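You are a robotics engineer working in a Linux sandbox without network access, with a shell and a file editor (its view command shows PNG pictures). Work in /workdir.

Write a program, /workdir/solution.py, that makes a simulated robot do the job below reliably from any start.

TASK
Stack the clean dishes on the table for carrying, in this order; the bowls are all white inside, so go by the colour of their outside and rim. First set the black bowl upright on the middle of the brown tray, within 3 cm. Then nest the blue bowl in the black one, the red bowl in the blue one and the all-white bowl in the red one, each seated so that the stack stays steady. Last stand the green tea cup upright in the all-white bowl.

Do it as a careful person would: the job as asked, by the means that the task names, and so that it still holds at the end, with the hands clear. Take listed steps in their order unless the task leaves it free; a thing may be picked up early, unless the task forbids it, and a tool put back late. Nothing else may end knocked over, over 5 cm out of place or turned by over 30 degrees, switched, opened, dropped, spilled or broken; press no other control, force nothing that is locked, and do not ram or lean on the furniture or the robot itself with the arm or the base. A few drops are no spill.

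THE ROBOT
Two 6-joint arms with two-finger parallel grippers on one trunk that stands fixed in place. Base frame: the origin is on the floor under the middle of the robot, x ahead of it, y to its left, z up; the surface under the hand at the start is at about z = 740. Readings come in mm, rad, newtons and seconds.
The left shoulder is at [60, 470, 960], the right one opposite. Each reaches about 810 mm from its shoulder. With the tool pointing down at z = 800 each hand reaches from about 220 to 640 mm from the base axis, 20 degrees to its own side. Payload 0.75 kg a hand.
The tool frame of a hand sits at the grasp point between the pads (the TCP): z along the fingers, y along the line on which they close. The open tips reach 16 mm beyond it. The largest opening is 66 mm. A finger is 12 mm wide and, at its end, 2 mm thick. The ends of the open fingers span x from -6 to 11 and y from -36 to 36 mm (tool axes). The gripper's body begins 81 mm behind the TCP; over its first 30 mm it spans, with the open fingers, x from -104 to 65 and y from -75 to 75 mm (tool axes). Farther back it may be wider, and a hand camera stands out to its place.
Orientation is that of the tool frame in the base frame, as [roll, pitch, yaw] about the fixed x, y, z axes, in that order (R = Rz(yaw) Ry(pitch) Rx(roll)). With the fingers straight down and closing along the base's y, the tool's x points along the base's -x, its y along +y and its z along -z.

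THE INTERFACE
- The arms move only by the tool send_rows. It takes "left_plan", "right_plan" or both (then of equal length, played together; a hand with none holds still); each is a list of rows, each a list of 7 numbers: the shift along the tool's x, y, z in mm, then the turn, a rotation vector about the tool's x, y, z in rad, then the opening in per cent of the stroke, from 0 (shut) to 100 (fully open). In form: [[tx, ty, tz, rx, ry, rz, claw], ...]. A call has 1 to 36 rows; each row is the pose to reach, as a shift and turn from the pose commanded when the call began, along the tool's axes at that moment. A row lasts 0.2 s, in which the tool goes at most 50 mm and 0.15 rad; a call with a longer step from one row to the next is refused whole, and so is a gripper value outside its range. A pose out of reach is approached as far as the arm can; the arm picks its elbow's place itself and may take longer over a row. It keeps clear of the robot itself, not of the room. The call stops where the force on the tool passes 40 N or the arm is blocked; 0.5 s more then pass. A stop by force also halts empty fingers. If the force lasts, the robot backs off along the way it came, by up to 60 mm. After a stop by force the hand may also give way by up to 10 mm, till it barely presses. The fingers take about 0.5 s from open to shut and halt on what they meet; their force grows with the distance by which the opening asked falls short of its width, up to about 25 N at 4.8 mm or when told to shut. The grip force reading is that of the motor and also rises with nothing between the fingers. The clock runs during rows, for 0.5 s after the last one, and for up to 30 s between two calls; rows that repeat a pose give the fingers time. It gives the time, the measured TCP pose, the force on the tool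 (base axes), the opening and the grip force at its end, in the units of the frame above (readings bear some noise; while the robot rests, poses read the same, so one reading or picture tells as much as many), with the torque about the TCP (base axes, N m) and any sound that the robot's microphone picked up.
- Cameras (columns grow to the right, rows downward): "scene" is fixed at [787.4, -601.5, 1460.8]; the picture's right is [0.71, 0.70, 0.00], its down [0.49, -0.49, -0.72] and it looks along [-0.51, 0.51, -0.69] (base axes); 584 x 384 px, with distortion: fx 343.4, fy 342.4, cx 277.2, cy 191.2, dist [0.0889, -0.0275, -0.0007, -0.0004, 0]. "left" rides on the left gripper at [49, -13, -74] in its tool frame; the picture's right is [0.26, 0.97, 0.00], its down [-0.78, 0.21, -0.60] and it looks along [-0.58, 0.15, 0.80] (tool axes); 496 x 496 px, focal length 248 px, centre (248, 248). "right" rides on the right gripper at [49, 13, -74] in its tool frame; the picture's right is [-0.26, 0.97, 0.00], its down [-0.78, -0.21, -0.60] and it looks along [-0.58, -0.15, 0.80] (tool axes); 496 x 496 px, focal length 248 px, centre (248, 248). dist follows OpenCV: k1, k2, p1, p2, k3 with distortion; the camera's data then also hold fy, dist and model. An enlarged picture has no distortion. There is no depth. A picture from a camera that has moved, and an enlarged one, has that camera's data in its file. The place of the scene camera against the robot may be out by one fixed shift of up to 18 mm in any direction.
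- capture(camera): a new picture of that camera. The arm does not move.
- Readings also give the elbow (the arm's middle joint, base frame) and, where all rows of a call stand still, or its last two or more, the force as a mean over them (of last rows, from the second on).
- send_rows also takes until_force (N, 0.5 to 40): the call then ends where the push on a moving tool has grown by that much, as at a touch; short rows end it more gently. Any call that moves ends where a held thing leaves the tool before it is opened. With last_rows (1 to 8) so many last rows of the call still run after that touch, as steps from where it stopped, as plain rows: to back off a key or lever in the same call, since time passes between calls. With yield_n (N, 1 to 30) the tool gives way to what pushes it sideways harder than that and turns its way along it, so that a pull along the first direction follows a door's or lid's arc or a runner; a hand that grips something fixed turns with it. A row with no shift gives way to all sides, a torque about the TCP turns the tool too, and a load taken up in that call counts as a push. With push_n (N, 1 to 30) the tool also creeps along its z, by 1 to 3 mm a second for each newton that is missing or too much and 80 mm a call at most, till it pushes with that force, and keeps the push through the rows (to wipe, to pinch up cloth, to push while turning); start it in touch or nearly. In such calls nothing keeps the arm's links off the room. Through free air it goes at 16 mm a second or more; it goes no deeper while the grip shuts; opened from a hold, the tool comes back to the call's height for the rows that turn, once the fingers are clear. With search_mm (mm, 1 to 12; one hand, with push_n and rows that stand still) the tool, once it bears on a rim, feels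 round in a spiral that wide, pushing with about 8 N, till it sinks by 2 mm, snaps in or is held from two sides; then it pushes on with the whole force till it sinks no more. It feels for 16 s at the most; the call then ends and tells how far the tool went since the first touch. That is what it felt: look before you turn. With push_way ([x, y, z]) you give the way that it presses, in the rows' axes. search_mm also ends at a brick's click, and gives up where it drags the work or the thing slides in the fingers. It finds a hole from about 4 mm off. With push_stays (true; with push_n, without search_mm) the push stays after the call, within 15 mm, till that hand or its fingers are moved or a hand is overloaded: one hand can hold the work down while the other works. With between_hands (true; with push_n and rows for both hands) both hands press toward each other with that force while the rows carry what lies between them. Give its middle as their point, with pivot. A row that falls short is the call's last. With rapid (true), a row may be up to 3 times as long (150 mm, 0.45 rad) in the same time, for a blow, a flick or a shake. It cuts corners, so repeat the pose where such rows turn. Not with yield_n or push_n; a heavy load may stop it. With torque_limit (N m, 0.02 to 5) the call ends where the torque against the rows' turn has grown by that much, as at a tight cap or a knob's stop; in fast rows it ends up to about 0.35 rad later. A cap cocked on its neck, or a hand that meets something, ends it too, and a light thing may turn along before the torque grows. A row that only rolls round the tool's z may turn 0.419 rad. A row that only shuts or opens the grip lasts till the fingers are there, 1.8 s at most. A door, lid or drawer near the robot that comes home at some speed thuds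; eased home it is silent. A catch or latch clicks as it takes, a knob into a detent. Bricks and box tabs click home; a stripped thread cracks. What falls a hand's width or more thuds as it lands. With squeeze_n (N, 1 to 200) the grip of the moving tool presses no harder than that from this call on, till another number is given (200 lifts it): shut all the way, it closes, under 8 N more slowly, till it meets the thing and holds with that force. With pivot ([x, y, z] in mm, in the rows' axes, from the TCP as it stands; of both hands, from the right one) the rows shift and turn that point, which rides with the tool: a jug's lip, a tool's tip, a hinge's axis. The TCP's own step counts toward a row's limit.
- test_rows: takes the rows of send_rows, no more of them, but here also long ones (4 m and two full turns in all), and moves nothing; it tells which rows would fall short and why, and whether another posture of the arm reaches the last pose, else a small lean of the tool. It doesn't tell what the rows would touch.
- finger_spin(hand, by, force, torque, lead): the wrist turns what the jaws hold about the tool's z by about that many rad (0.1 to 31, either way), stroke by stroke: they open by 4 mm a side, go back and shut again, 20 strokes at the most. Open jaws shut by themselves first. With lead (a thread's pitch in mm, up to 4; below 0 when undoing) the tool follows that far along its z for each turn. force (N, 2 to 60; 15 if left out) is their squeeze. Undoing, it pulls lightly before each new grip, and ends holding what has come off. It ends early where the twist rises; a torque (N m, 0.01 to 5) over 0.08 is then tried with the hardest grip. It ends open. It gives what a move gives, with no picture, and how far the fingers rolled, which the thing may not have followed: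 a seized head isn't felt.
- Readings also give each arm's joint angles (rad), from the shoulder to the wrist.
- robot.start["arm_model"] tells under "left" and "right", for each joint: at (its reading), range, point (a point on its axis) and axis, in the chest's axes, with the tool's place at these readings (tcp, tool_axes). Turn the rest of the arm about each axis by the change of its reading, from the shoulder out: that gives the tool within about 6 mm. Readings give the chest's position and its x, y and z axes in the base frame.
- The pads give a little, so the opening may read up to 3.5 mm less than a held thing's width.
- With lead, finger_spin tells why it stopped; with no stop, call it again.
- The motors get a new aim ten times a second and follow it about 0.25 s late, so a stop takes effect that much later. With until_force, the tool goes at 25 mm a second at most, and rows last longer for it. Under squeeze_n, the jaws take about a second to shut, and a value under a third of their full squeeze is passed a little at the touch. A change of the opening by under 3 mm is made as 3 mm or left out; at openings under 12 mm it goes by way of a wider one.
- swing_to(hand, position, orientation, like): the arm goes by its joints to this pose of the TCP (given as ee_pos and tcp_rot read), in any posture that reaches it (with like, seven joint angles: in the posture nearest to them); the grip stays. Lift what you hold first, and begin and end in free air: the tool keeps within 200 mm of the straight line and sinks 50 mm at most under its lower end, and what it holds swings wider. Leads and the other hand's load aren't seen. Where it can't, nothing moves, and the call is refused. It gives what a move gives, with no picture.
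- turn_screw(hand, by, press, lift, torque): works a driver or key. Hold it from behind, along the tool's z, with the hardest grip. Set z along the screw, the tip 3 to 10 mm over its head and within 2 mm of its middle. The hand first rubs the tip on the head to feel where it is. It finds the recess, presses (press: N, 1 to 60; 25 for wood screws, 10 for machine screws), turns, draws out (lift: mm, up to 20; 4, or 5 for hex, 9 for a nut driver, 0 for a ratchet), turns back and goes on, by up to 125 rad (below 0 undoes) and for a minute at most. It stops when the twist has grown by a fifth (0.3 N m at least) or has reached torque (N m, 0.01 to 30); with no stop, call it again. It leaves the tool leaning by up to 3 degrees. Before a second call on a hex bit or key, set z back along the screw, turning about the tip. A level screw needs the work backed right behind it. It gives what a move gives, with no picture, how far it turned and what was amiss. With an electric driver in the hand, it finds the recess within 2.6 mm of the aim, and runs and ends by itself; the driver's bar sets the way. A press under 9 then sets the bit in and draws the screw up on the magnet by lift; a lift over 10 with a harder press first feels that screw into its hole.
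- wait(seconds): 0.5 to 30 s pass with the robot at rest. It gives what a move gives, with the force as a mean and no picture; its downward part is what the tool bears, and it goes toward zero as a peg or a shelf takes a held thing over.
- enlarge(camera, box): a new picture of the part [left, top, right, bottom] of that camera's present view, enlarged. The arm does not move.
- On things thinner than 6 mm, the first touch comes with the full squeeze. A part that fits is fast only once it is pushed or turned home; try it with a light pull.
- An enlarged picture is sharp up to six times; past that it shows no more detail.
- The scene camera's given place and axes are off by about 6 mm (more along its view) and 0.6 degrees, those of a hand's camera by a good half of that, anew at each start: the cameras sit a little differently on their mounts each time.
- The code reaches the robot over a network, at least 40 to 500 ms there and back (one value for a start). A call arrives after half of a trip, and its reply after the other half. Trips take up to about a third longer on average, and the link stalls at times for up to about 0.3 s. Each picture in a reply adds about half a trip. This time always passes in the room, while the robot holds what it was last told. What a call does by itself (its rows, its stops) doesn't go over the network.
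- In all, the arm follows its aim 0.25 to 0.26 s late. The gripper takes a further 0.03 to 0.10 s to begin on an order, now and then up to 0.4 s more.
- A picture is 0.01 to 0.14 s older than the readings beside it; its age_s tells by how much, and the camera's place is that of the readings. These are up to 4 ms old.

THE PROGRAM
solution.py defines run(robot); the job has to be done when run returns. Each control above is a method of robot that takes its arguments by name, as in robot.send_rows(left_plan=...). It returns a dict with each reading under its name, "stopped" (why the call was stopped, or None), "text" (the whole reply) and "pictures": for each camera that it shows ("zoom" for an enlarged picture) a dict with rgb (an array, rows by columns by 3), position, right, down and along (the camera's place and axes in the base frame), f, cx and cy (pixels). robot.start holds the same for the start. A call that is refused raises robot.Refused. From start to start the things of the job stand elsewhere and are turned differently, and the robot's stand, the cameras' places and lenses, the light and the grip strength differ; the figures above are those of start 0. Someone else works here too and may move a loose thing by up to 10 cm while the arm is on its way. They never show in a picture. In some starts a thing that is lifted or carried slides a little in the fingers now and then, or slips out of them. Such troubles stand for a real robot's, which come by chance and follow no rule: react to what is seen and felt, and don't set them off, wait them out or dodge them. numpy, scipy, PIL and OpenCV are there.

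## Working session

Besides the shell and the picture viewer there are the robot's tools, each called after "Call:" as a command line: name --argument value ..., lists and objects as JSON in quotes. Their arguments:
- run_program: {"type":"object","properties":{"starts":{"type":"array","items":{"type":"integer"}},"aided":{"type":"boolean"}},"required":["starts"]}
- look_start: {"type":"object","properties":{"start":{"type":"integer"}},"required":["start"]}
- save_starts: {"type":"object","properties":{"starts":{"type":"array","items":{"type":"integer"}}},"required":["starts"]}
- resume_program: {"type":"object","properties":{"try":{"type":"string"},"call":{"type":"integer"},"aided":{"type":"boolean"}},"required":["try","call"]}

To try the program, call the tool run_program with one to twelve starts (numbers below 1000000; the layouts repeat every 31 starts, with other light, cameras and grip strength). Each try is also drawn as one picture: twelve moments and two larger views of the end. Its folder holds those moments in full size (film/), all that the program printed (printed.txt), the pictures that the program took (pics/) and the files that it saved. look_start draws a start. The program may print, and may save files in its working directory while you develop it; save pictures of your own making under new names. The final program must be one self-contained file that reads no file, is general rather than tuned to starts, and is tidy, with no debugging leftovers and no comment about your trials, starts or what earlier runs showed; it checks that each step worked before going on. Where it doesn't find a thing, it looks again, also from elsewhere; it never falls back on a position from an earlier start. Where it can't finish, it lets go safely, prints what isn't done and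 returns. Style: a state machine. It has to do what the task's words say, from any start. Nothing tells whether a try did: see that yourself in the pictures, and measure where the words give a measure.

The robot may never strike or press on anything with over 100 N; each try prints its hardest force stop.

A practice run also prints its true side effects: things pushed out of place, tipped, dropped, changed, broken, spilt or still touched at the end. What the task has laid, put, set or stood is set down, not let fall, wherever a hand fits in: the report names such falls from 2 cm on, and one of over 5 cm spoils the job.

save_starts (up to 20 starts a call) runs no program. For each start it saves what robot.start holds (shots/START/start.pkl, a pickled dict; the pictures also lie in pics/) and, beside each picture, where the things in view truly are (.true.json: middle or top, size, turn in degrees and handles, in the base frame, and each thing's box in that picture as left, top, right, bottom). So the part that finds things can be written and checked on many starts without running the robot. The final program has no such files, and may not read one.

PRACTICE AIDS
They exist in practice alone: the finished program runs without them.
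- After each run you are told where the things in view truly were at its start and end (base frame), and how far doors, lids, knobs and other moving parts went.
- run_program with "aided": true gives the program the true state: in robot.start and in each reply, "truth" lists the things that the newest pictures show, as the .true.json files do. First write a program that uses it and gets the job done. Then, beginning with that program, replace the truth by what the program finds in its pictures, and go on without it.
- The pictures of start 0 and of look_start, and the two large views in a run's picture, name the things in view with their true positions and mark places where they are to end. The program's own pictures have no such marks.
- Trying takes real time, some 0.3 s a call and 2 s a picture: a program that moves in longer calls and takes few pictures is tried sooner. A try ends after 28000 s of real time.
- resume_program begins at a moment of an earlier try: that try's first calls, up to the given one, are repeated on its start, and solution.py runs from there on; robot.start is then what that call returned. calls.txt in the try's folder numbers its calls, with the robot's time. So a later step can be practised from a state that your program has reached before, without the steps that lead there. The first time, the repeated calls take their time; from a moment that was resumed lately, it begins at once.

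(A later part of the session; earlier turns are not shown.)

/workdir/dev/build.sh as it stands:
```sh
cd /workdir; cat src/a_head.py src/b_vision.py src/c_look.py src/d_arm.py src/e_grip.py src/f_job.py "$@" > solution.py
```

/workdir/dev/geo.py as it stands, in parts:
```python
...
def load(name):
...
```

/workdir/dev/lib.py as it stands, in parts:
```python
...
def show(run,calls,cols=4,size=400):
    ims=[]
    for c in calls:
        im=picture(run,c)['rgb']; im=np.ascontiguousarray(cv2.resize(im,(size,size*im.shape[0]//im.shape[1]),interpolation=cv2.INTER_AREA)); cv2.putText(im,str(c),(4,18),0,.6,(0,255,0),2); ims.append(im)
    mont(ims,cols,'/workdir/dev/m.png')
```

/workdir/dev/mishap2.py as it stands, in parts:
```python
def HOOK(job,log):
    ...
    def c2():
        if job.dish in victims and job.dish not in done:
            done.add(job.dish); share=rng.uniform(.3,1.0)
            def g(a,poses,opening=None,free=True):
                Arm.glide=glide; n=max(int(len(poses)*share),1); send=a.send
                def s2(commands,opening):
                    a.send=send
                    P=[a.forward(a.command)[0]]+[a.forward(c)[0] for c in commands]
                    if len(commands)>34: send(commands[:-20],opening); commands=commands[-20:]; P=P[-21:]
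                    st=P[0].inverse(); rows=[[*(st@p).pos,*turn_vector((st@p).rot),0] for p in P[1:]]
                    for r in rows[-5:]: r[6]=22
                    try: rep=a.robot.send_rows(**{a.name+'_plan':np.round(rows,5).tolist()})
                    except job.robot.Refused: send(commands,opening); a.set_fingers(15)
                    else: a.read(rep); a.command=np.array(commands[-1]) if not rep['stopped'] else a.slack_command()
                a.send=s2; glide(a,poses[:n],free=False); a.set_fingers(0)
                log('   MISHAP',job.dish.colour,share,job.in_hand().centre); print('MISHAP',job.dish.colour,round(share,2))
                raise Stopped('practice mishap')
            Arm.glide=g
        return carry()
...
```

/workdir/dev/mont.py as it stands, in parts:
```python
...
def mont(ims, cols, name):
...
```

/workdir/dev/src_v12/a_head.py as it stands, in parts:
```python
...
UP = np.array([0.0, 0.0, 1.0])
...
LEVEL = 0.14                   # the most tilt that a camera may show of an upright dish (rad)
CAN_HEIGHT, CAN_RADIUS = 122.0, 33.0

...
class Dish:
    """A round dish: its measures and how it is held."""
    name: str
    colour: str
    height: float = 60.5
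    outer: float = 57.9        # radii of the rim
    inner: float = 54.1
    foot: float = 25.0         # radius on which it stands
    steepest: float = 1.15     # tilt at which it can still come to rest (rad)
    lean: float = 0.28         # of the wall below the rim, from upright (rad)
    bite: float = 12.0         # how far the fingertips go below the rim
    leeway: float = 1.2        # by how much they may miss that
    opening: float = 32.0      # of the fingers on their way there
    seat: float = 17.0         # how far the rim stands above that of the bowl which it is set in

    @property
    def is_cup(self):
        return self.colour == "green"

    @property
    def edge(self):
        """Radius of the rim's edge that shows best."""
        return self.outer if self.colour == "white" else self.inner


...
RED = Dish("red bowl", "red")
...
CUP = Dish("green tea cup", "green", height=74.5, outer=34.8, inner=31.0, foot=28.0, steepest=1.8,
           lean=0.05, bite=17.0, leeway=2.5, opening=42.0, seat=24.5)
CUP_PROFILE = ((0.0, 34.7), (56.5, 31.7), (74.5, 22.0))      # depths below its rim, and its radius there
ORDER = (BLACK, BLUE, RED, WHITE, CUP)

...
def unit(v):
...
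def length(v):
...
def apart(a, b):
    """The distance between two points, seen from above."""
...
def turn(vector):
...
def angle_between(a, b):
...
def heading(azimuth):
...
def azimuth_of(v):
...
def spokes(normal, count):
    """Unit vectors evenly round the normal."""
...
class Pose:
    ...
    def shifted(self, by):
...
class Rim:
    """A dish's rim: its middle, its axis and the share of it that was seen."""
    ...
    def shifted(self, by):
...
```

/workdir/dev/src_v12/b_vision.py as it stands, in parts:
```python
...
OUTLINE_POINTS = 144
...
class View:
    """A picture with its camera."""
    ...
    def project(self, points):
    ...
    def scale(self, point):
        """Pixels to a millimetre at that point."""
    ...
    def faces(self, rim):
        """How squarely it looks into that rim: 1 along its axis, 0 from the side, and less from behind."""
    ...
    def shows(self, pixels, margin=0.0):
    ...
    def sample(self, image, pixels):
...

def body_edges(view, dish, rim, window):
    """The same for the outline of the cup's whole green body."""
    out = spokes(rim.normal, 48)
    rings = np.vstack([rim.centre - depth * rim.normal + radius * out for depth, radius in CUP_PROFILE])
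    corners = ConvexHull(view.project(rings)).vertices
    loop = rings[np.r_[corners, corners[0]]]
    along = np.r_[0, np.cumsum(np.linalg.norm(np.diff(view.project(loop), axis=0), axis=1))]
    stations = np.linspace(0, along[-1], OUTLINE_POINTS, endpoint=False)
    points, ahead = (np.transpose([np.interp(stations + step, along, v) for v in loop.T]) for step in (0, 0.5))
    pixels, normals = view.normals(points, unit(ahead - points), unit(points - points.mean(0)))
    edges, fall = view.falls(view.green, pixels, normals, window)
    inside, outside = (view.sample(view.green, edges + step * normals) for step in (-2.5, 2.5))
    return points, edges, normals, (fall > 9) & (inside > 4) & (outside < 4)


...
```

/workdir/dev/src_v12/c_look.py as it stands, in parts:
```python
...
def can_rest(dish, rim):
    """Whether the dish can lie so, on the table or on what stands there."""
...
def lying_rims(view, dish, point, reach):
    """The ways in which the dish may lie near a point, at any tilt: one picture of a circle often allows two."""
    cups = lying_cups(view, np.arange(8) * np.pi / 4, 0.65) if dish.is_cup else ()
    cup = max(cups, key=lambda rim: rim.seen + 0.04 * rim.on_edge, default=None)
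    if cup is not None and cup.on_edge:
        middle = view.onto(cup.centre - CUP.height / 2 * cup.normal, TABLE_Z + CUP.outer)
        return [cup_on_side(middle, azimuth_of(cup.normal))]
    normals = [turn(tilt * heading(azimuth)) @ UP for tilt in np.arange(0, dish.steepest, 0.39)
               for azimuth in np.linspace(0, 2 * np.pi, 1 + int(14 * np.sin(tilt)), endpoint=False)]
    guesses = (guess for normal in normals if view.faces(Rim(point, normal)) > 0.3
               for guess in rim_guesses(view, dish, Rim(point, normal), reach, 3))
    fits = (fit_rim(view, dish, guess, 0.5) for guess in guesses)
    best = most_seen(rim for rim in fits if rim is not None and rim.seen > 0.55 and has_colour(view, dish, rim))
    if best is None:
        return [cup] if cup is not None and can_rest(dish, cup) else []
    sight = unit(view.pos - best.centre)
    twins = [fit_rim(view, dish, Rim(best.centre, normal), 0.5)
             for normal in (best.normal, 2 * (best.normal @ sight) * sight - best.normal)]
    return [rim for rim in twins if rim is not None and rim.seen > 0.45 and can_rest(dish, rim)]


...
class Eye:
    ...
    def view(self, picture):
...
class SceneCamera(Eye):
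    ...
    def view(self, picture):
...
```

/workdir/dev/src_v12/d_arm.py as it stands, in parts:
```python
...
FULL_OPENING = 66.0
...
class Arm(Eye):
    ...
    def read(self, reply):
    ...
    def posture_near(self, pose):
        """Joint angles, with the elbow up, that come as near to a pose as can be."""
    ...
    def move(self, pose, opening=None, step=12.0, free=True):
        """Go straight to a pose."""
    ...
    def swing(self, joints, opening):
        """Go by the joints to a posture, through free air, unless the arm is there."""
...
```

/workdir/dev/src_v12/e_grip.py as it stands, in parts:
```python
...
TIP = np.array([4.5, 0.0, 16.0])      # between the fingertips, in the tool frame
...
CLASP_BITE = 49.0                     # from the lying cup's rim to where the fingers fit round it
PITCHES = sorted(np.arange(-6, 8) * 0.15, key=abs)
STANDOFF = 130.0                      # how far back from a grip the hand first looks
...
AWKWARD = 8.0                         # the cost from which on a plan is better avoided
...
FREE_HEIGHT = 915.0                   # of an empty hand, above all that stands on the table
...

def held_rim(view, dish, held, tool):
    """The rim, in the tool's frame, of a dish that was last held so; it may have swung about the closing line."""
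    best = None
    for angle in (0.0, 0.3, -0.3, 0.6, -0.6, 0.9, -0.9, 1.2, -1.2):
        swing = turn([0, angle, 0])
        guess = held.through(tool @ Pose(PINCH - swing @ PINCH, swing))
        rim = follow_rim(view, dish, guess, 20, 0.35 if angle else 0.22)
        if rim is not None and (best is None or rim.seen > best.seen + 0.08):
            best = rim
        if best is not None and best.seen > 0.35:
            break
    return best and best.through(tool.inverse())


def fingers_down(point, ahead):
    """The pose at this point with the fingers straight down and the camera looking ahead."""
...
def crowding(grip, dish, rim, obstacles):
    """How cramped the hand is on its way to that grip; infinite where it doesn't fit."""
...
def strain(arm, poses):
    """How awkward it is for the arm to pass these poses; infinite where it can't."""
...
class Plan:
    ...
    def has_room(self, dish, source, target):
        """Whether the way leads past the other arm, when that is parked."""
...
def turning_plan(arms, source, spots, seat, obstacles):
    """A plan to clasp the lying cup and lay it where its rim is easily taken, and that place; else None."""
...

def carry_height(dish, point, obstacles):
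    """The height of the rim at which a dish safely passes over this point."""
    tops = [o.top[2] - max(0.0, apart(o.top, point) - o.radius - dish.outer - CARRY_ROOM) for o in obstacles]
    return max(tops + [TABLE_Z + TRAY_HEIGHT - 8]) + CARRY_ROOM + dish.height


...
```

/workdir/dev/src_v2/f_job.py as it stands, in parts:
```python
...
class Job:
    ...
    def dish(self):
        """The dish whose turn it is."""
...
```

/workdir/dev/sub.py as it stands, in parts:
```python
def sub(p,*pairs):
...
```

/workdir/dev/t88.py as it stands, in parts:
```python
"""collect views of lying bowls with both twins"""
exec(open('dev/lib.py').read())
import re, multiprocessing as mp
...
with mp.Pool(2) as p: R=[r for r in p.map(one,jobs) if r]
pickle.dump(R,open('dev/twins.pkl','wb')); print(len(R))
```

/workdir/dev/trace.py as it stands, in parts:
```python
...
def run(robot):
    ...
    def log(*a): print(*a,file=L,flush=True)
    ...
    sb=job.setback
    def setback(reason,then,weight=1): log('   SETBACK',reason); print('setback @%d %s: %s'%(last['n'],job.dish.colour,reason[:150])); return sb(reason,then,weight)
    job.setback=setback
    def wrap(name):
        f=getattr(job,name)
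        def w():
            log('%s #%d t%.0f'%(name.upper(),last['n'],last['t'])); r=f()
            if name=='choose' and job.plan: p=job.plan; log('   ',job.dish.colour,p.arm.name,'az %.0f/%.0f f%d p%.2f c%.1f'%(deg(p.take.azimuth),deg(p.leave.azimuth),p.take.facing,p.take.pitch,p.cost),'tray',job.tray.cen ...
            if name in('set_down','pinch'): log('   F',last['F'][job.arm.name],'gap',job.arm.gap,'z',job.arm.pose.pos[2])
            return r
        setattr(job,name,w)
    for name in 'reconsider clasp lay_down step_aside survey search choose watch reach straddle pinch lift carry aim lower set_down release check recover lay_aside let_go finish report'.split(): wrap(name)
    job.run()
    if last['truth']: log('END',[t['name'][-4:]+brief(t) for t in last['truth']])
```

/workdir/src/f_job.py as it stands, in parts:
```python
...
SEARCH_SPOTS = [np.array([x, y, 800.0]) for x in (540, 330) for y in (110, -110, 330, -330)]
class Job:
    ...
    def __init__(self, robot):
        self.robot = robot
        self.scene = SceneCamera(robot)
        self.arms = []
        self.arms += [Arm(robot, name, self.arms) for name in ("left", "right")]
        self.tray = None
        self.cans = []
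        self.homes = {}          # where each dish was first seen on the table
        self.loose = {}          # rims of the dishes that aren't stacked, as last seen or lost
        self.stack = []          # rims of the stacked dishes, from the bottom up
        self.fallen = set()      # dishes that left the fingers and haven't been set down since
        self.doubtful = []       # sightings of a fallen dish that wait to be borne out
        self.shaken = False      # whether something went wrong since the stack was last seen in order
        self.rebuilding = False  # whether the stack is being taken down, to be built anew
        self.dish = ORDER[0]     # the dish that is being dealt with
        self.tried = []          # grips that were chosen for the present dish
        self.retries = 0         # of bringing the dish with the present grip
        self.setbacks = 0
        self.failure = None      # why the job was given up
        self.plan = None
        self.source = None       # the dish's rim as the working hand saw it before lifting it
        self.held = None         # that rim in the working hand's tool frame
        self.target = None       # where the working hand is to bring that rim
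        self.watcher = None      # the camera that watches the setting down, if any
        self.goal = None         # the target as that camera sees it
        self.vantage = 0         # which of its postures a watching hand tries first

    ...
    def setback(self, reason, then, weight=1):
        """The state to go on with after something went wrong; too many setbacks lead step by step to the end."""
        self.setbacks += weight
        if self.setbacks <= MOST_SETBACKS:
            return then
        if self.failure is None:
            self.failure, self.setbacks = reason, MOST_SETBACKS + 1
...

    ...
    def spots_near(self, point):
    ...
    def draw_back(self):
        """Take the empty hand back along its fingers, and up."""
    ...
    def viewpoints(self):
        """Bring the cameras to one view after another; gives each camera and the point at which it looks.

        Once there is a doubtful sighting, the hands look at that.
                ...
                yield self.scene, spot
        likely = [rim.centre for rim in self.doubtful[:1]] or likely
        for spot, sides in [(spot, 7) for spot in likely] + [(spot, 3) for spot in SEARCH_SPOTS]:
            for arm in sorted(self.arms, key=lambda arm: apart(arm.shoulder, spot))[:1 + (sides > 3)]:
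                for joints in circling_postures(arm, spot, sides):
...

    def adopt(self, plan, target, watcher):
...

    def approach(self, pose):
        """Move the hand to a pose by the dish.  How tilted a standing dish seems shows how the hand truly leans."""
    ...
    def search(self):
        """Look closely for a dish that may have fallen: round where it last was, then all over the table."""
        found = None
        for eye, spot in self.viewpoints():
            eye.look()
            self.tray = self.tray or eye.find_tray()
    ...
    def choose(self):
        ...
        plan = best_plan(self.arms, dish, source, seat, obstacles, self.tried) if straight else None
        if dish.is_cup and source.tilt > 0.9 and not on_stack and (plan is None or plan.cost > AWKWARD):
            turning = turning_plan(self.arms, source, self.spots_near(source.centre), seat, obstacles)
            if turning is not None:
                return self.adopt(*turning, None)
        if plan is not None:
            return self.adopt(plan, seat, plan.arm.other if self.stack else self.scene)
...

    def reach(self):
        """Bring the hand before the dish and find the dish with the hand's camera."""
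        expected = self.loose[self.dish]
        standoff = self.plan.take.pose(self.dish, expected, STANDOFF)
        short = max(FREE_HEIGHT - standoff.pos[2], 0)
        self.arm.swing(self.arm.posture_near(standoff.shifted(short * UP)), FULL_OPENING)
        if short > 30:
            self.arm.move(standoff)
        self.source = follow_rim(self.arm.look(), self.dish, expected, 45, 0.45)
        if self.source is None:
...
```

```bash
cd /workdir && cat > dev/t89.py <<'EOF'
exec(open('dev/lib.py').read())
COL={d.colour:d for d in ORDER}
PROFILE=((0.0,57.9),(22.5,52.0),(39.5,42.0),(60.5,24.0))
def outline(view,rim):
    out = spokes(rim.normal, 48)
    rings = np.vstack([rim.centre - depth * rim.normal + radius * out for depth, radius in PROFILE])
    corners = ConvexHull(view.project(rings)).vertices
    loop = rings[np.r_[corners, corners[0]]]
    along = np.r_[0, np.cumsum(np.linalg.norm(np.diff(view.project(loop), axis=0), axis=1))]
    stations = np.linspace(0, along[-1], OUTLINE_POINTS, endpoint=False)
    points, ahead = (np.transpose([np.interp(stations + step, along, v) for v in loop.T]) for step in (0, 0.5))
    return points,*view.normals(points, unit(ahead - points), unit(points - points.mean(0)))
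def score(view,rim):
    points,pixels,normals=outline(view,rim); s=view.scale(rim.centre)
    low=((rim.centre-points)@rim.normal>15)&view.shows(pixels,3)
    if low.sum()<12: return 0.,pixels[low]
    a,b=(view.sample(view.rgb,pixels+k*s*normals)[low] for k in (-3,3))
    d=np.abs(np.log((a+20)/(b+20))).max(1)
    return float(np.mean(np.clip(d/0.3,0,1))),pixels[low]
ims=[]
for i,(d,c,col,true,tilt,P,rims,n) in enumerate(pickle.load(open('dev/twins.pkl','rb'))):
    v=View(P); rims=[Rim(*r) for r in rims]
    if len(rims)<2: continue
    rims.sort(key=lambda r:apart(r.centre-25*r.normal,true)+100*abs(r.tilt-np.radians(tilt)))
    S=[score(v,r) for r in rims]
    print(i,d[5:],c,col,'n',n,'t',tilt,[round(np.degrees(r.tilt)) for r in rims],'faces %.2f'%v.faces(rims[0]),'apart %.2f'%angle_between(rims[0].normal,rims[1].normal),'scores %.2f %.2f'%(S[0][0],S[1][0]),len(S[0][1]))
    im=np.ascontiguousarray(v.rgb.clip(0,255).astype(np.uint8))
    for (s,px),colr in zip(S,((0,255,0),(0,0,255))):
        for p in px[::3]: cv2.circle(im,tuple(int(round(x)) for x in p),1,colr,-1)
    m=v.project(rims[0].centre); h=100*v.scale(rims[0].centre)
    im=cv2.warpAffine(im,np.array([[80/h,0,80-m[0]*80/h],[0,80/h,80-m[1]*80/h]]),(160,160)); cv2.putText(im,str(i),(2,12),0,.45,(255,255,0),1); ims.append(im)
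mont(ims,9,'dev/m.png')
EOF
python dev/t89.py
```

```text
0 034_start188 63 black n 2 t 52 [53, 23] faces 0.84 apart 1.11 scores 1.00 0.69 27
1 034_start188 66 black n 1 t 52 [54, 53] faces 0.76 apart 1.32 scores 1.00 0.43 41
2 034_start190 35 black n 1 t 10 [10, 110] faces 0.51 apart 2.07 scores 0.91 0.20 65
3 034_start191 152 red n 1 t 52 [52, 66] faces 0.51 apart 2.03 scores 1.00 0.27 60
4 034_start192 83 blue n 1 t 49 [50, 92] faces 0.43 apart 2.26 scores 0.91 0.22 67
5 034_start193 170 white n 2 t 49 [49, 65] faces 0.69 apart 1.60 scores 1.00 0.70 57
6 034_start193 173 white n 1 t 49 [49, 98] faces 0.35 apart 2.40 scores 0.66 0.43 67
7 034_start197 83 blue n 2 t 52 [52, 57] faces 0.79 apart 1.30 scores 1.00 0.56 51
8 034_start197 87 blue n 2 t 52 [53, 45] faces 0.91 apart 0.83 scores 0.00 0.00 0
9 034_start198 91 blue n 1 t 51 [51, 73] faces 0.56 apart 1.96 scores 1.00 0.36 62
10 034_start200 108 blue n 2 t 49 [46, 61] faces 0.69 apart 1.57 scores 0.94 0.36 47
11 034_start200 111 blue n 2 t 49 [46, 20] faces 0.90 apart 0.87 scores 0.00 0.00 0
12 038_start217 35 black n 1 t 49 [50, 93] faces 0.39 apart 2.34 scores 0.84 0.17 68
13 038_start217 166 red n 1 t 24 [25, 92] faces 0.56 apart 1.95 scores 1.00 0.47 63
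14 038_start218 90 blue n 1 t 39 [39, 108] faces 0.32 apart 2.48 scores 0.90 0.25 69
15 038_start218 145 black n 1 t 52 [52, 113] faces 0.14 apart 2.85 scores 0.75 0.53 73
16 038_start219 288 red n 2 t 52 [51, 26] faces 0.98 apart 0.44 scores 0.00 0.00 0
17 038_start219 291 red n 2 t 52 [46, 24] faces 0.96 apart 0.56 scores 0.00 0.00 0
18 038_start221 131 blue n 2 t 51 [51, 51] faces 0.80 apart 1.28 scores 0.99 0.41 50
19 038_start221 141 blue n 1 t 51 [50, 93] faces 0.39 apart 2.32 scores 0.58 0.22 66
20 038_start221 180 blue n 2 t 51 [51, 51] faces 0.80 apart 1.28 scores 0.99 0.39 50
21 038_start221 190 blue n 1 t 51 [50, 93] faces 0.39 apart 2.31 scores 0.56 0.18 66
22 038_start223 130 red n 1 t 50 [50, 93] faces 0.47 apart 2.16 scores 0.83 0.24 64
23 038_start224 100 blue n 1 t 52 [52, 98] faces 0.35 apart 2.42 scores 0.95 0.43 70
24 038_start225 126 red n 2 t 52 [51, 24] faces 0.88 apart 1.00 scores 0.96 0.57 40
25 038_start225 129 red n 2 t 52 [48, 44] faces 1.00 apart 0.11 scores 0.00 0.00 0
26 038_start225 201 white n 2 t 49 [50, 26] faces 0.97 apart 0.45 scores 0.00 0.00 0
27 038_start225 204 white n 2 t 49 [47, 29] faces 0.98 apart 0.34 scores 0.00 0.00 0
28 039_start231 144 red n 1 t 50 [51, 109] faces 0.21 apart 2.72 scores 0.95 0.26 73
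29 039_start234 82 blue n 2 t 51 [51, 62] faces 0.77 apart 1.39 scores 0.99 0.44 53
30 039_start234 86 blue n 1 t 51 [48, 67] faces 0.66 apart 1.67 scores 0.98 0.40 51
31 040_start254 82 blue n 1 t 52 [53, 101] faces 0.23 apart 2.68 scores 0.98 0.43 73
32 047_start113 107 blue n 1 t 24 [23, 96] faces 0.63 apart 1.77 scores 0.86 0.52 59
33 047_start113 162 black n 1 t 49 [49, 89] faces 0.53 apart 2.02 scores 0.91 0.74 64
34 047_start114 125 red n 1 t 52 [52, 80] faces 0.69 apart 1.63 scores 0.95 0.25 56
35 047_start82 91 blue n 1 t 22 [22, 94] faces 0.54 apart 2.01 scores 0.97 0.40 63
36 047_start86 83 blue n 1 t 42 [42, 83] faces 0.59 apart 1.88 scores 0.95 0.60 62
37 047_start87 128 blue n 2 t 51 [52, 25] faces 0.96 apart 0.54 scores 0.00 0.00 0
38 047_start87 131 blue n 1 t 51 [53, 71] faces 0.48 apart 2.10 scores 1.00 0.62 48
39 047_start91 105 blue n 1 t 49 [49, 70] faces 0.90 apart 0.91 scores 1.00 0.86 38
40 049_start82 91 blue n 1 t 22 [6, 124] faces 0.51 apart 2.06 scores 0.99 0.13 61
41 050_start310 35 black n 2 t 52 [52, 32] faces 0.98 apart 0.43 scores 0.00 0.00 0
42 050_start310 38 black n 1 t 52 [53, 99] faces 0.30 apart 2.51 scores 0.81 0.40 69
43 050_start311 98 blue n 2 t 32 [33, 61] faces 0.79 apart 1.33 scores 0.96 0.43 53
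44 050_start311 102 blue n 1 t 32 [29, 97] faces 0.51 apart 2.03 scores 0.92 0.46 59
45 050_start312 35 black n 1 t 52 [52, 79] faces 0.66 apart 1.71 scores 0.75 0.42 58
46 050_start313 143 red n 2 t 49 [48, 15] faces 0.93 apart 0.72 scores 0.00 0.00 0
47 050_start313 146 red n 1 t 49 [48, 79] faces 0.57 apart 1.89 scores 0.99 0.28 55
48 050_start314 103 blue n 1 t 49 [48, 111] faces 0.27 apart 2.59 scores 0.57 0.28 70
49 050_start316 83 blue n 1 t 52 [52, 91] faces 0.41 apart 2.30 scores 0.95 0.42 68
50 050_start318 175 white n 1 t 43 [42, 80] faces 0.50 apart 2.09 scores 1.00 0.38 66
51 050_start319 37 black n 2 t 49 [49, 62] faces 0.85 apart 1.11 scores 0.95 0.60 44
52 050_start319 40 black n 2 t 49 [50, 44] faces 0.99 apart 0.33 scores 0.00 0.00 0
53 050_start321 86 blue n 1 t 17 [17, 78] faces 0.79 apart 1.31 scores 1.00 0.87 50
54 051_start322 84 blue n 1 t 21 [21, 88] faces 0.74 apart 1.48 scores 0.85 0.47 54
55 051_start322 160 black n 1 t 52 [52, 72] faces 0.72 apart 1.52 scores 0.97 0.52 55
56 051_start322 292 red n 1 t 52 [52, 67] faces 0.74 apart 1.47 scores 0.98 0.35 54
57 051_start328 127 red n 2 t 49 [49, 34] faces 0.96 apart 0.57 scores 0.00 0.00 0
58 051_start328 130 red n 1 t 49 [50, 96] faces 0.32 apart 2.46 scores 0.90 0.35 69
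59 051_start330 87 blue n 1 t 25 [24, 104] faces 0.52 apart 2.05 scores 0.97 0.42 63
60 051_start331 71 black n 2 t 51 [51, 65] faces 0.62 apart 1.77 scores 0.67 0.30 53
61 051_start331 74 black n 2 t 51 [51, 11] faces 0.92 apart 0.75 scores 0.00 0.00 0
62 051_start332 97 blue n 2 t 49 [50, 52] faces 0.99 apart 0.30 scores 0.00 0.00 0
63 051_start332 101 blue n 2 t 49 [48, 43] faces 1.00 apart 0.17 scores 0.00 0.00 0
64 051_start333 74 black n 1 t 52 [48, 66] faces 0.65 apart 1.69 scores 0.83 0.26 50
65 052_start1018 121 red n 2 t 51 [51, 61] faces 0.60 apart 1.86 scores 0.98 0.22 62
```

View /workdir/dev/m.png

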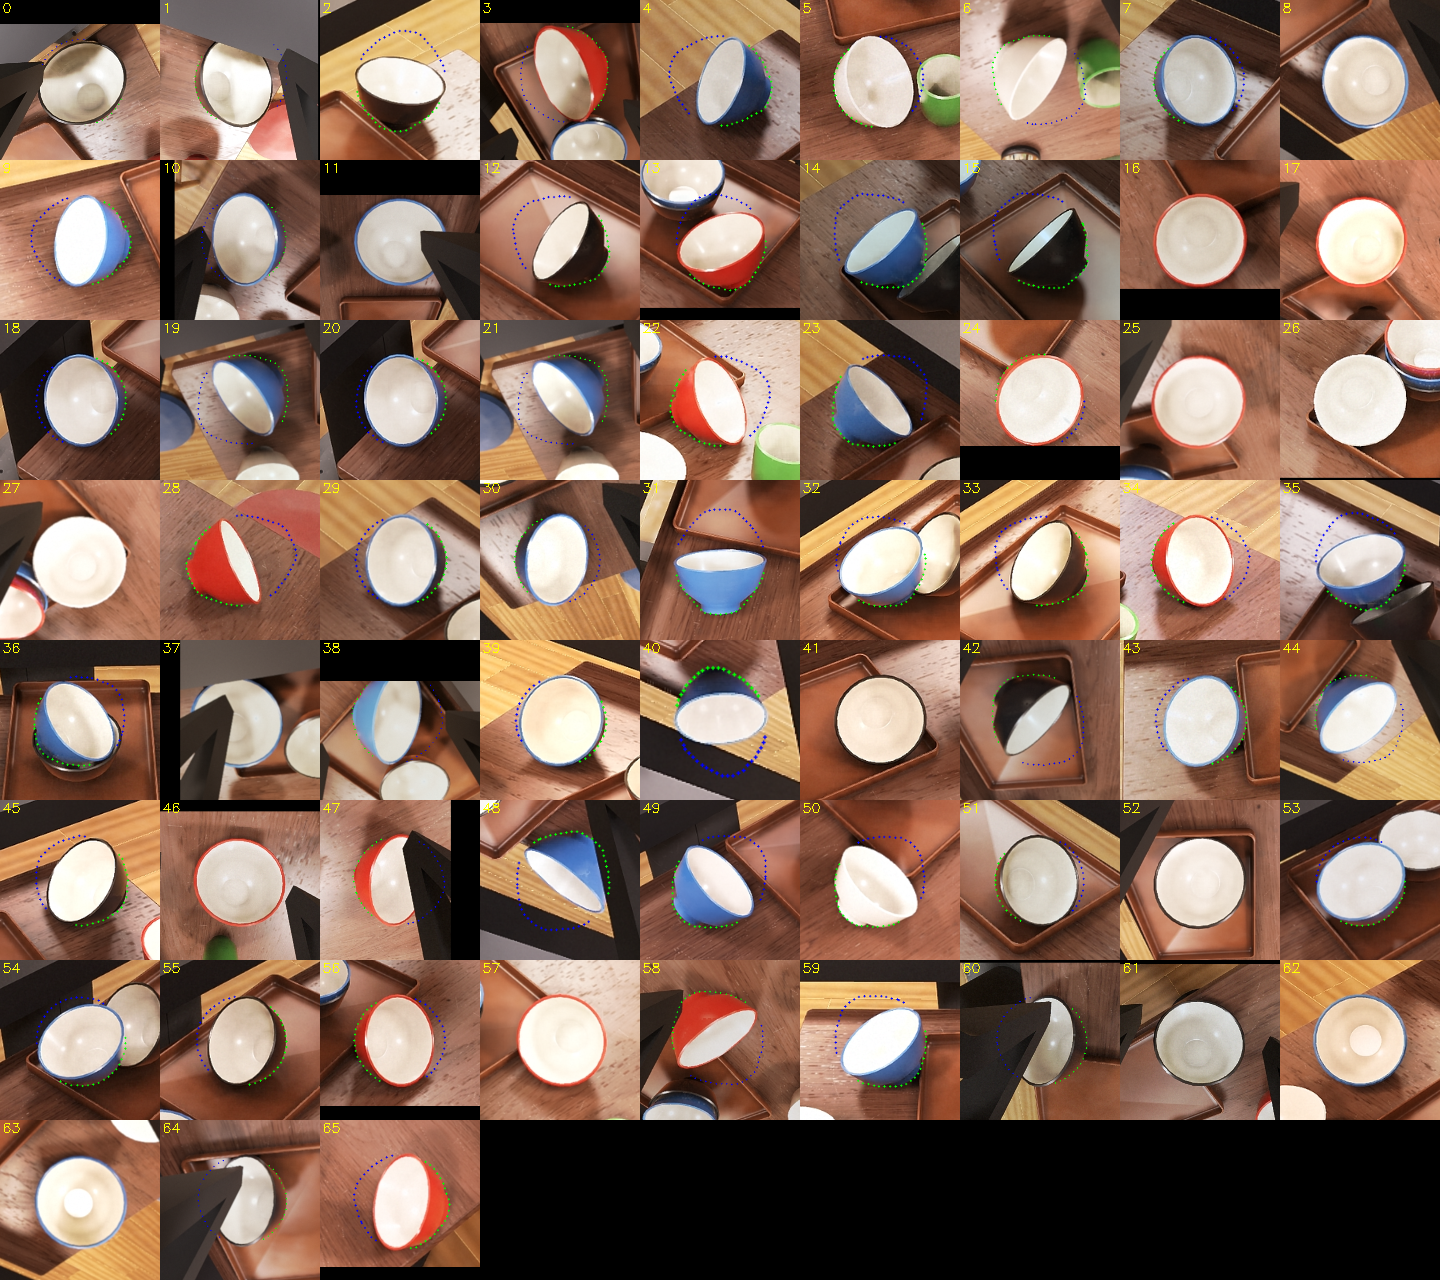

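```bash
cd /workdir && cat dev/sub.py dev/build.sh; grep -n "CUP_PROFILE" src/*.py; cat > dev/e1.py <<'EOF'
exec(open('dev/sub.py').read())
sub('a_head.py',
("""    seat: float = 17.0         # how far the rim stands above that of the bowl which it is set in
""","""    seat: float = 17.0         # how far the rim stands above that of the bowl which it is set in
    profile: tuple = ((0.0, 57.9), (22.5, 52.0), (39.5, 42.0), (60.5, 24.0))      # depths below the rim, and radii
"""),
("""opening=42.0, seat=24.5)
CUP_PROFILE = ((0.0, 34.7), (56.5, 31.7), (74.5, 22.0))      # depths below its rim, and its radius there
""","""opening=42.0, seat=24.5, profile=((0.0, 34.7), (56.5, 31.7), (74.5, 22.0)))
"""),
("""CAN_HEIGHT, CAN""","""ON_SIDE = 0.88                 # the tilt of a bowl that lies on its side
CAN_HEIGHT, CAN"""))
sub('b_vision.py',
('''def body_edges(view, dish, rim, window):
    """The same for the outline of the cup's whole green body."""
    out = spokes(rim.normal, 48)
    rings = np.vstack([rim.centre - depth * rim.normal + radius * out for depth, radius in CUP_PROFILE])
''','''def body_outline(view, dish, rim):
    """Points on the outline of the dish's whole body, where they show, and its normals there."""
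    out = spokes(rim.normal, 48)
    rings = np.vstack([rim.centre - depth * rim.normal + radius * out for depth, radius in dish.profile])
'''),
('''    pixels, normals = view.normals(points, unit(ahead - points), unit(points - points.mean(0)))
''','''    return points, *view.normals(points, unit(ahead - points), unit(points - points.mean(0)))


def wall_contrast(view, dish, rim):
    """How clearly the outline of the dish's outside shows where that rim would put it, from 0 to 1."""
    points, pixels, normals = body_outline(view, dish, rim)
    wall = ((rim.centre - points) @ rim.normal > 15) & view.shows(pixels, 3)
    if wall.sum() < 12:
        return 0.0
    within, beyond = (view.sample(view.rgb, pixels + step * view.scale(rim.centre) * normals) for step in (-3, 3))
    return float(np.mean(np.clip(np.abs(np.log((within + 20) / (beyond + 20))).max(1) / 0.3, 0, 1)[wall]))


def body_edges(view, dish, rim, window):
    """What rim_edges gives, but for the outline of the cup's green body."""
    points, pixels, normals = body_outline(view, dish, rim)
'''))
sub('c_look.py',
('''    return [rim for rim in twins if rim is not None and rim.seen > 0.45 and can_rest(dish, rim)]
''','''    twins = [rim for rim in twins if rim is not None and rim.seen > 0.45 and can_rest(dish, rim)]
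    walls = [wall_contrast(view, dish, rim) for rim in twins]
    return [rim for rim, wall in zip(twins, walls) if min(walls) == 0 or wall > max(walls) - 0.25]
'''))
sub('e_grip.py',
('''def held_rim(view''','''class Hook(Grip):
    """The fingers in the mouth of a bowl that lies on its side; the hand leans toward the azimuth by its pitch."""

    def pose(self, dish, rim, back=0.0):
        ahead, mouth = -heading(self.azimuth), heading(azimuth_of(rim.normal))
        rot = turn(self.pitch * np.cross(ahead, UP)) @ fingers_down(rim.centre, self.facing * ahead).rot
        top = rim.centre + dish.outer * (np.sin(rim.tilt) * UP - np.cos(rim.tilt) * mouth)
        return Pose(top + HOOK_ROOM * mouth - rot @ (TIP + (back - self.bite / np.cos(self.pitch)) * UP), rot)


def held_rim(view'''),
('''PITCHES =''','''HOOK_BITE, HOOK_ROOM = 32.0, 35.0     # below and beyond the top of a lying bowl's rim
PITCHES ='''),
('''def carry_height(dish''','''def tipping_plan(arms, dish, rim, obstacles):
    """A plan to hook the lying bowl by the top of its rim; else None."""
    plans = []
    for arm, facing, pitch in product(arms, (1, -1), (0.0, 0.2, 0.4, 0.55, 0.7, 0.85)):
        hook = Hook(azimuth_of(arm.shoulder - rim.centre), facing, pitch, HOOK_BITE)
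        cost = crowding(hook, dish, rim, obstacles) + strain(arm, [hook.pose(dish, rim, b) for b in (STANDOFF, 0)])
        plans.append(Plan(arm, hook, hook, cost + 2 * pitch))
    plans = sorted((plan for plan in plans if plan.cost < AWKWARD), key=lambda plan: plan.cost)
    return next((plan for plan in plans if plan.has_room(dish, rim, rim)), None)


def carry_height(dish'''))
sub('f_job.py',
('''        self.setbacks += weight
''','''        print(f"Setback: {reason}.")
        self.setbacks += weight
'''),
('''        likely = [rim.centre for rim in self.doubtful[:1]] or likely
        for spot, sides in [(spot, 7) for spot in likely] + [(spot, 3) for spot in SEARCH_SPOTS]:
''','''        spots = [(rim.centre, 7) for rim in self.doubtful[:1]]
        for spot, sides in spots or [(spot, 7) for spot in likely] + [(spot, 3) for spot in SEARCH_SPOTS]:
'''),
('''        found = None
        for eye, spot in self.viewpoints():
''','''        found, earlier = None, len(self.doubtful)
        for eye, spot in self.viewpoints():
'''),
('''        self.doubtful = []
        return self.setback(f"the {self.dish.name if self.tray else 'tray'} isn't to be seen", self.survey, 14)
''','''        sightings, self.doubtful = self.doubtful[earlier:], []
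        if sightings and self.tray is not None:
            self.loose[self.dish] = min(sightings, key=lambda rim: abs(rim.tilt - ON_SIDE))
            return self.setback(f"it isn't sure how the {self.dish.name} lies", self.choose, 3)
        missing = self.dish.name if self.tray else "tray"
        return self.setback(f"the {missing} isn't to be seen", self.survey, 2 if earlier else 14)
'''),
('''        if dish.is_cup and source.tilt > 0.9 and not on_stack and (plan is None or plan.cost > AWKWARD):
            turning = turning_plan(self.arms, source, self.spots_near(source.centre), seat, obstacles)
            if turning is not None:
                return self.adopt(*turning, None)
''','''        awkward = plan is None or plan.cost > AWKWARD
        if awkward and dish.is_cup and source.tilt > 0.9 and not on_stack:
            turning = turning_plan(self.arms, source, self.spots_near(source.centre), seat, obstacles)
            if turning is not None:
                return self.adopt(*turning, None)
        if awkward and not dish.is_cup and source.tilt > ON_SIDE - 0.2 and length(aside) > 190:
            self.plan = tipping_plan(self.arms, dish, source, obstacles)
            if self.plan is not None:
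                return self.setback(f"the {dish.name} lies on its side, hard to take", self.tip_upright, 3)
'''),
('''        expected = self.loose[self.dish]
        standoff = self.plan.take.pose(self.dish, expected, STANDOFF)
        short = max(FREE_HEIGHT - standoff.pos[2], 0)
        self.arm.swing(self.arm.posture_near(standoff.shifted(short * UP)), FULL_OPENING)
        if short > 30:
            self.arm.move(standoff)
''','''        expected = self.loose[self.dish]
        self.stand_off()
'''),
('''    def approach(self, pose):''','''    def stand_off(self):
        """Bring the open hand to where it begins its way to the planned grip."""
        standoff = self.plan.take.pose(self.dish, self.loose[self.dish], STANDOFF)
        short = max(FREE_HEIGHT - standoff.pos[2], 0)
        self.arm.swing(self.arm.posture_near(standoff.shifted(short * UP)), FULL_OPENING)
        if short > 30:
            self.arm.move(standoff)

    def approach(self, pose):'''),
('''    def reach(self):''','''    def tip_upright(self):
        """Draw the top of the lying bowl's rim back, slowly, till the bowl rolls onto its foot."""
        arm, rim = self.arm, self.loose[self.dish]
        self.stand_off()
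        arm.move(self.plan.take.pose(self.dish, rim), 14.0, step=8)
        arm.move(arm.pose.shifted(-(HOOK_ROOM + 40) * heading(azimuth_of(rim.normal))), step=4, free=False)
        self.draw_back()
        return self.survey

    def reach(self):'''))
EOF
python dev/e1.py && sed -i "s/'reconsider clasp/'tip_upright reconsider clasp/; s/; print('setback @%d %s: %s'%(last\['n'\],job.dish.colour,reason\[:150\]))/; print('@%d'%last['n'],end=' ')/" dev/trace.py && cat > dev/res.py <<'EOF'
RESUME=(1018,108,0.,[318.,-143.,824.],2)
def HOOK(job,log):
    job.fallen={RED}; job.shaken=True; job.dish=RED; job.loose={RED:Rim(np.array([480.,30,800]),UP)}
EOF
sh dev/build.sh dev/trace.py dev/res.py; awk 'length>120' src/*.py
```

```text
def sub(p,*pairs):
    s=open('/workdir/src/'+p).read()
    for a,b in pairs:
        assert s.count(a)==1,(p,a,s.count(a))
        s=s.replace(a,b)
    open('/workdir/src/'+p,'w').write(s)
cd /workdir; cat src/a_head.py src/b_vision.py src/c_look.py src/d_arm.py src/e_grip.py src/f_job.py "$@" > solution.py
src/a_head.py:59:CUP_PROFILE = ((0.0, 34.7), (56.5, 31.7), (74.5, 22.0))      # depths below its rim, and its radius there
src/b_vision.py:178:    rings = np.vstack([rim.centre - depth * rim.normal + radius * out for depth, radius in CUP_PROFILE])
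```

Call:
save_starts --starts '[1018]'

```text
shots/1018: start.pkl, pics/000_scene.true.json, pics/000_right.true.json, pics/000_left.true.json
```

```bash
cd /workdir && diff -rq src dev/src_v12; grep -n "tip_upright\|wall_contrast\|tipping_plan\|class Hook" solution.py; tail -5 solution.py; python -c "import ast;ast.parse(open('solution.py').read());print('ok')"; ls shots/1018; ls runs | tail -3; python -c "
import json
print([(t['name'],t['centre']) for t in json.load(open('shots/1018/pics/000_scene.true.json'))['things']])"
```

```text
Files src/a_head.py and dev/src_v12/a_head.py differ
Files src/b_vision.py and dev/src_v12/b_vision.py differ
Files src/c_look.py and dev/src_v12/c_look.py differ
Files src/e_grip.py and dev/src_v12/e_grip.py differ
Files src/f_job.py and dev/src_v12/f_job.py differ
384:def wall_contrast(view, dish, rim):
629:    walls = [wall_contrast(view, dish, rim) for rim in twins]
1071:class Hook(Grip):
1282:def tipping_plan(arms, dish, rim, obstacles):
1645:            self.plan = tipping_plan(self.arms, dish, source, obstacles)
1647:                return self.setback(f"the {dish.name} lies on its side, hard to take", self.tip_upright, 3)
1677:    def tip_upright(self):
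1984:    for name in 'tip_upright reconsider clasp lay_down step_aside survey search choose watch reach straddle pinch lift carry aim lower set_down release check recover lay_aside let_go finish report'.split(): wrap(name)
    job.run()
    if last['truth']: log('END',[t['name'][-4:]+brief(t) for t in last['truth']])
RESUME=(1018,108,0.,[318.,-143.,824.],2)
def HOOK(job,log):
    job.fallen={RED}; job.shaken=True; job.dish=RED; job.loose={RED:Rim(np.array([480.,30,800]),UP)}
ok
pics
start.pkl
052_start1021
052_start1022
052_start1023
[('rice bowl', [324.0, 100.0, 771.0]), ('guest room tray', [317.0, -141.0, 750.0]), ('rice bowl', [303.0, -431.0, 771.0]), ('rice bowl', [601.0, 108.0, 771.0]), ('rice bowl', [565.0, -446.0, 771.0]), ('tea cup', [673.0, -186.0, 778.0]), ('drink can', [720.0, 0.0, 801.0])]
```

Call:
resume_program --try "052_start1018" --call 108 --aided true

```text
start 1018: the program ran to its end; ended at 338 s after 138 calls; force stops 0; side effects: none; picture: runs/054_start1018/film.png
truly, at the start (base frame, mm): rice bowl middle [324.0, 100.0, 771.0], turned 0.0 degrees; guest room tray middle [317.0, -141.0, 750.0], turned -90.0 degrees; rice bowl middle [303.0, -431.0, 771.0], turned 159.0 degrees; rice bowl middle [601.0, 108.0, 771.0], turned 0.0 degrees; rice bowl middle [565.0, -446.0, 771.0], turned 92.0 degrees; tea cup middle [673.0, -186.0, 778.0], turned 117.0 degrees; drink can middle [720.0, 0.0, 801.0], turned -60.0 degrees
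truly, at the end (base frame, mm): rice bowl middle [318.0, -142.0, 775.0], turned -79.0 degrees; guest room tray middle [317.0, -141.0, 750.0], turned -90.0 degrees; rice bowl middle [319.0, -142.0, 793.0], turned -36.0 degrees; rice bowl middle [319.0, -142.0, 813.0], turned -44.0 degrees; rice bowl middle [318.0, -142.0, 831.0], turned 177.0 degrees; tea cup middle [318.0, -141.0, 849.0], turned -159.0 degrees
@121 Setback: the red bowl lies on its side, hard to take.
Done: the four bowls are nested on the tray and the cup stands in the top one.
```

```bash
cd /workdir && sed -n 1,40p runs/054_start1018/trace.txt | cut -c1-220; sed -n 1,14p runs/054_start1018/forces.txt | cut -c1-120
```

```text
offsets [array([-0.4, -1.3, -3.1]), array([-0.8,  0.5,  3.7])]
SURVEY #108 t0
   #111 find_dishes white [ 568. -449.  805.] d[ -2. -13. -10.] n0.1 s0.92  TRUE [ 565 -446  771]t0y92
   #117 find_dishes green [ 676. -192.  818.] d[ -2. -10. -11.] n0.8 s0.94  TRUE [ 673 -186  778]t0y117
   #119 stack_fault blue [ 325. -142.  834.] d[ 7.  1. 10.] n0.6 s0.81  TRUE [ 318 -143  794]t0y-36 [ 318 -143  775]t0y-80
SEARCH #119 t0
   #121 lying red at [480.  30. 800.] ['[606.  95. 806.] n[ 65. -43.  63.] s0.78'] 0.2s TRUE [583 110 778]t51y-10
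CHOOSE #121 t0
   SETBACK the red bowl lies on its side, hard to take
    red left az 146/146 f1 p0.55 c1.6 tray [ 318.  -148.5  760. ] cans [array([728.,  16., 862.])] shift [0. 0. 0.]
TIP_UPRIGHT #121 t0
SURVEY #126 t174
   #129 find_dishes red [559. 124. 806.] d[ -4.  -2. -10.] n0.0 s1.00  TRUE [556 128 771]t0y-19
   #131 find_dishes white [ 568. -449.  805.] d[ -2. -13. -10.] n0.1 s0.92  TRUE [ 565 -446  771]t0y92
   #132 find_dishes green [ 676. -191.  819.] d[ -2.  -9. -11.] n0.9 s0.96  TRUE [ 673 -186  778]t0y117
   #134 stack_fault blue [ 325. -142.  829.] d[6. 7. 5.] n0.6 s0.81  TRUE [ 318 -143  794]t0y-36 [ 318 -143  775]t0y-80
CHOOSE #134 t178
    red left az 145/113 f1 p0.00 c1.2 tray [ 318.  -148.5  760. ] cans [array([728.,  24., 862.])] shift [ 0.   0.  -4.7]
WATCH #134 t178
   #137 find_stack blue [ 330. -134.  841.] d[ 8. 15. -8.] n4.0 s0.97  TRUE [ 318 -143  794]t0y-36 [ 318 -143  775]t0y-80
REACH #137 t185
   #139 reach red [558. 124. 801.] d[-1.  0.  0.] n3.3 s0.96  TRUE [556 128 771]t0y-19
RECONSIDER #139 t190
STRADDLE #139 t190
   #141 straddle red [553. 121. 802.] d[-0. -2.  1.] n2.9 s0.69 togo [-2.5  6.7 28.6] TRUE [556 128 771]t0y-19
   #143 straddle red [552. 120. 802.] d[ 0. -0.  0.] n2.6 s0.51 togo [ 2.1  7.7 -2.8] TRUE [556 128 771]t0y-19
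   #145 straddle red [552. 121. 802.] d[-0.  1. -0.] n2.7 s0.74 togo [-0.7 -1.9 -0.8] TRUE [556 128 771]t0y-19
PINCH #145 t196
   F [-10.2   7.    4.1] gap 3.2 z 804.0
LIFT #146 t198
   #148 held_rim red [555. 126. 819.] d[ 3.  4. -0.] n1.1 s0.59  TRUE [557 133 787]t3y-14
CARRY #148 t200
   #150 held_rim red [ 331. -130.  921.] d[-0.  0.  0.] n3.0 s0.62  TRUE [ 336 -124  890]t0y-46 [ 318 -143  794]t0y-36
AIM #150 t206
   #152 carried_rim red [ 347. -123.  938.] d[16. 14.  0.] n3.5 s0.72  TRUE [ 336 -124  890]t0y-46 [ 318 -143  794]t0y-36
LOWER #152 t206
   #154 carried_rim red [ 334. -133.  883.] d[ 3.  2. -2.] n4.7 s0.80  TRUE [ 323 -138  837]t2y-45 [ 318 -143  794]t0y-36
   #156 carried_rim red [ 328. -136.  868.] d[ 0.  0. -0.] n4.2 s0.85  TRUE [ 317 -143  823]t1y-45 [ 318 -143  794]t0y-36
SET_DOWN #156 t211
   #161 carried_rim red [ 330. -135.  859.] d[1. 1. 0.] n4.1 s0.83  TRUE [ 318 -143  813]t1y-45 [ 318 -143  794]t1y-36
122 left -16.0 10.1 -1.3 0.592 0.546 1.237 0.021 0.805 -0.012 65.8 21
123 left -23.6 16.5 1.4 0.6 0.953 0.887 -0.002 0.75 0.002 13.6 20
124 left 18.7 -11.6 -5.4 0.604 0.665 1.45 -0.003 0.476 0.012 13.6 21
125 left 14.8 -10.6 -6.9 0.604 0.564 1.543 0.009 0.513 -0.009 13.6 7
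126 left 0.4 -1.0 -11.0 0.602 0.463 1.44 -0.003 0.691 0.0 65.8 8
127 left 2.8 -12.9 2.8 1.388 -0.3 2.033 -0.016 1.408 0.024 65.8 20
135 right 5.5 6.5 7.2 0.663 -0.829 2.4 0.281 1.019 -0.353 66.0 13
138 left -14.6 9.2 -0.2 0.604 0.428 1.456 0.01 0.979 -1.573 65.8 18
140 left 1.7 -1.3 5.6 0.646 0.592 1.527 -0.086 0.716 -1.484 31.8 10
142 left -12.5 10.0 4.7 0.651 0.677 1.485 -0.084 0.686 -1.466 31.8 5
144 left -7.5 5.1 2.6 0.642 0.686 1.449 -0.075 0.7 -1.494 31.8 3
146 left -10.2 7.0 4.1 0.642 0.686 1.449 -0.075 0.7 -1.496 3.2 5
147 left -0.2 -0.4 -10.9 0.641 0.654 1.44 -0.073 0.747 -1.499 3.2 5
149 left -10.1 26.2 -4.6 1.196 0.735 0.939 -0.112 1.157 -1.522 3.2 24
```

View /workdir/runs/054_start1018/film.png

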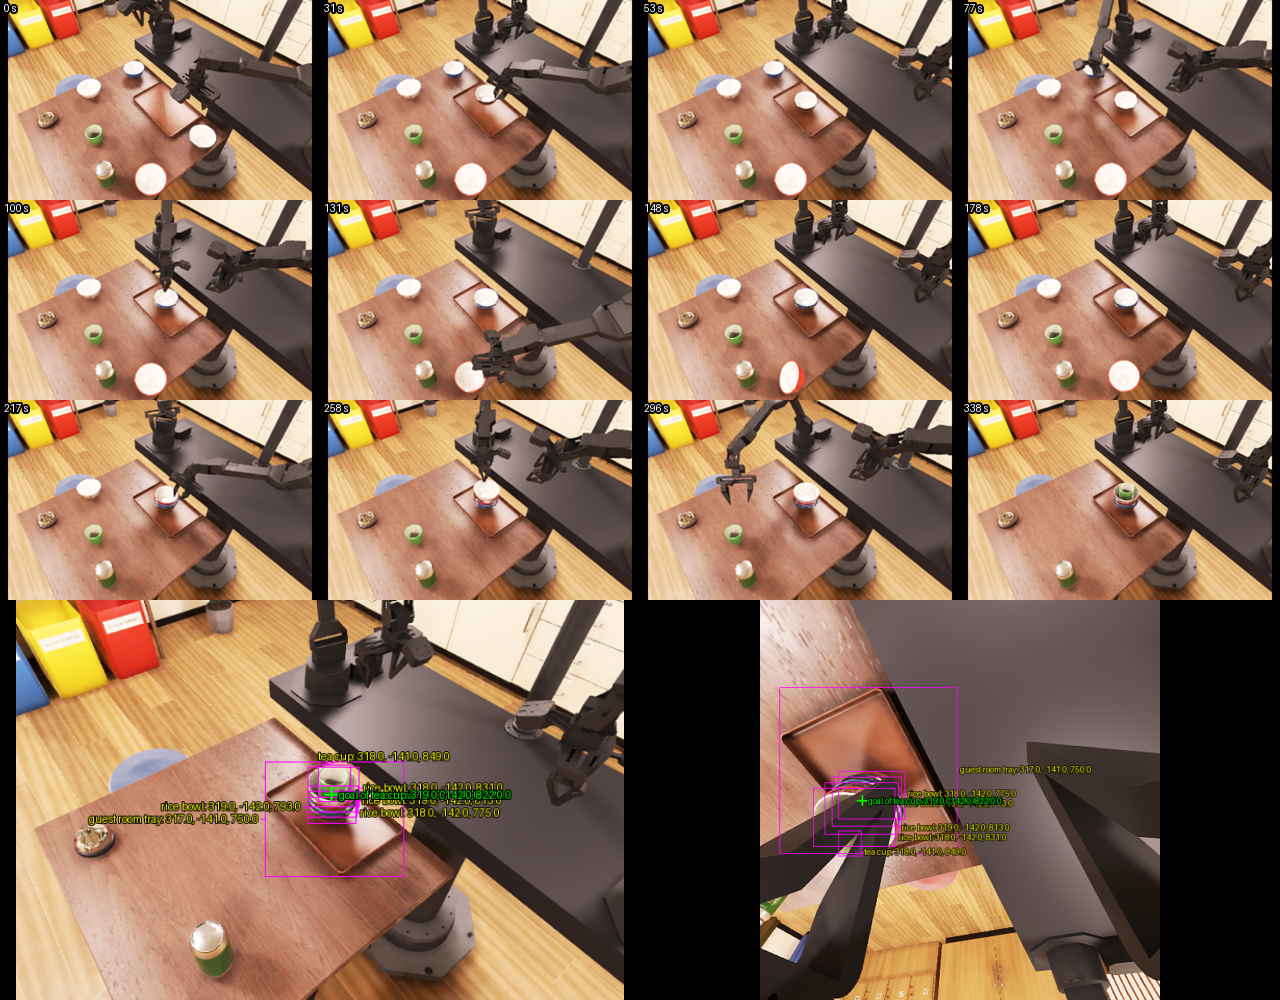

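```bash
cd /workdir && cp -r src dev/src_v13 && sed -e 's/victims={ORDER\[i\].*/victims={RED,WHITE}/' -e 's/share=rng.uniform(.3,1.0)/share=rng.uniform(.2,.45)/' dev/mishap2.py > dev/mishap3.py && sh dev/build.sh dev/trace.py dev/mishap3.py && python -c "import ast;ast.parse(open('solution.py').read())"; df -h /workdir | tail -1
```

```text
/dev/vda        252G   14G   68G  17% /
```

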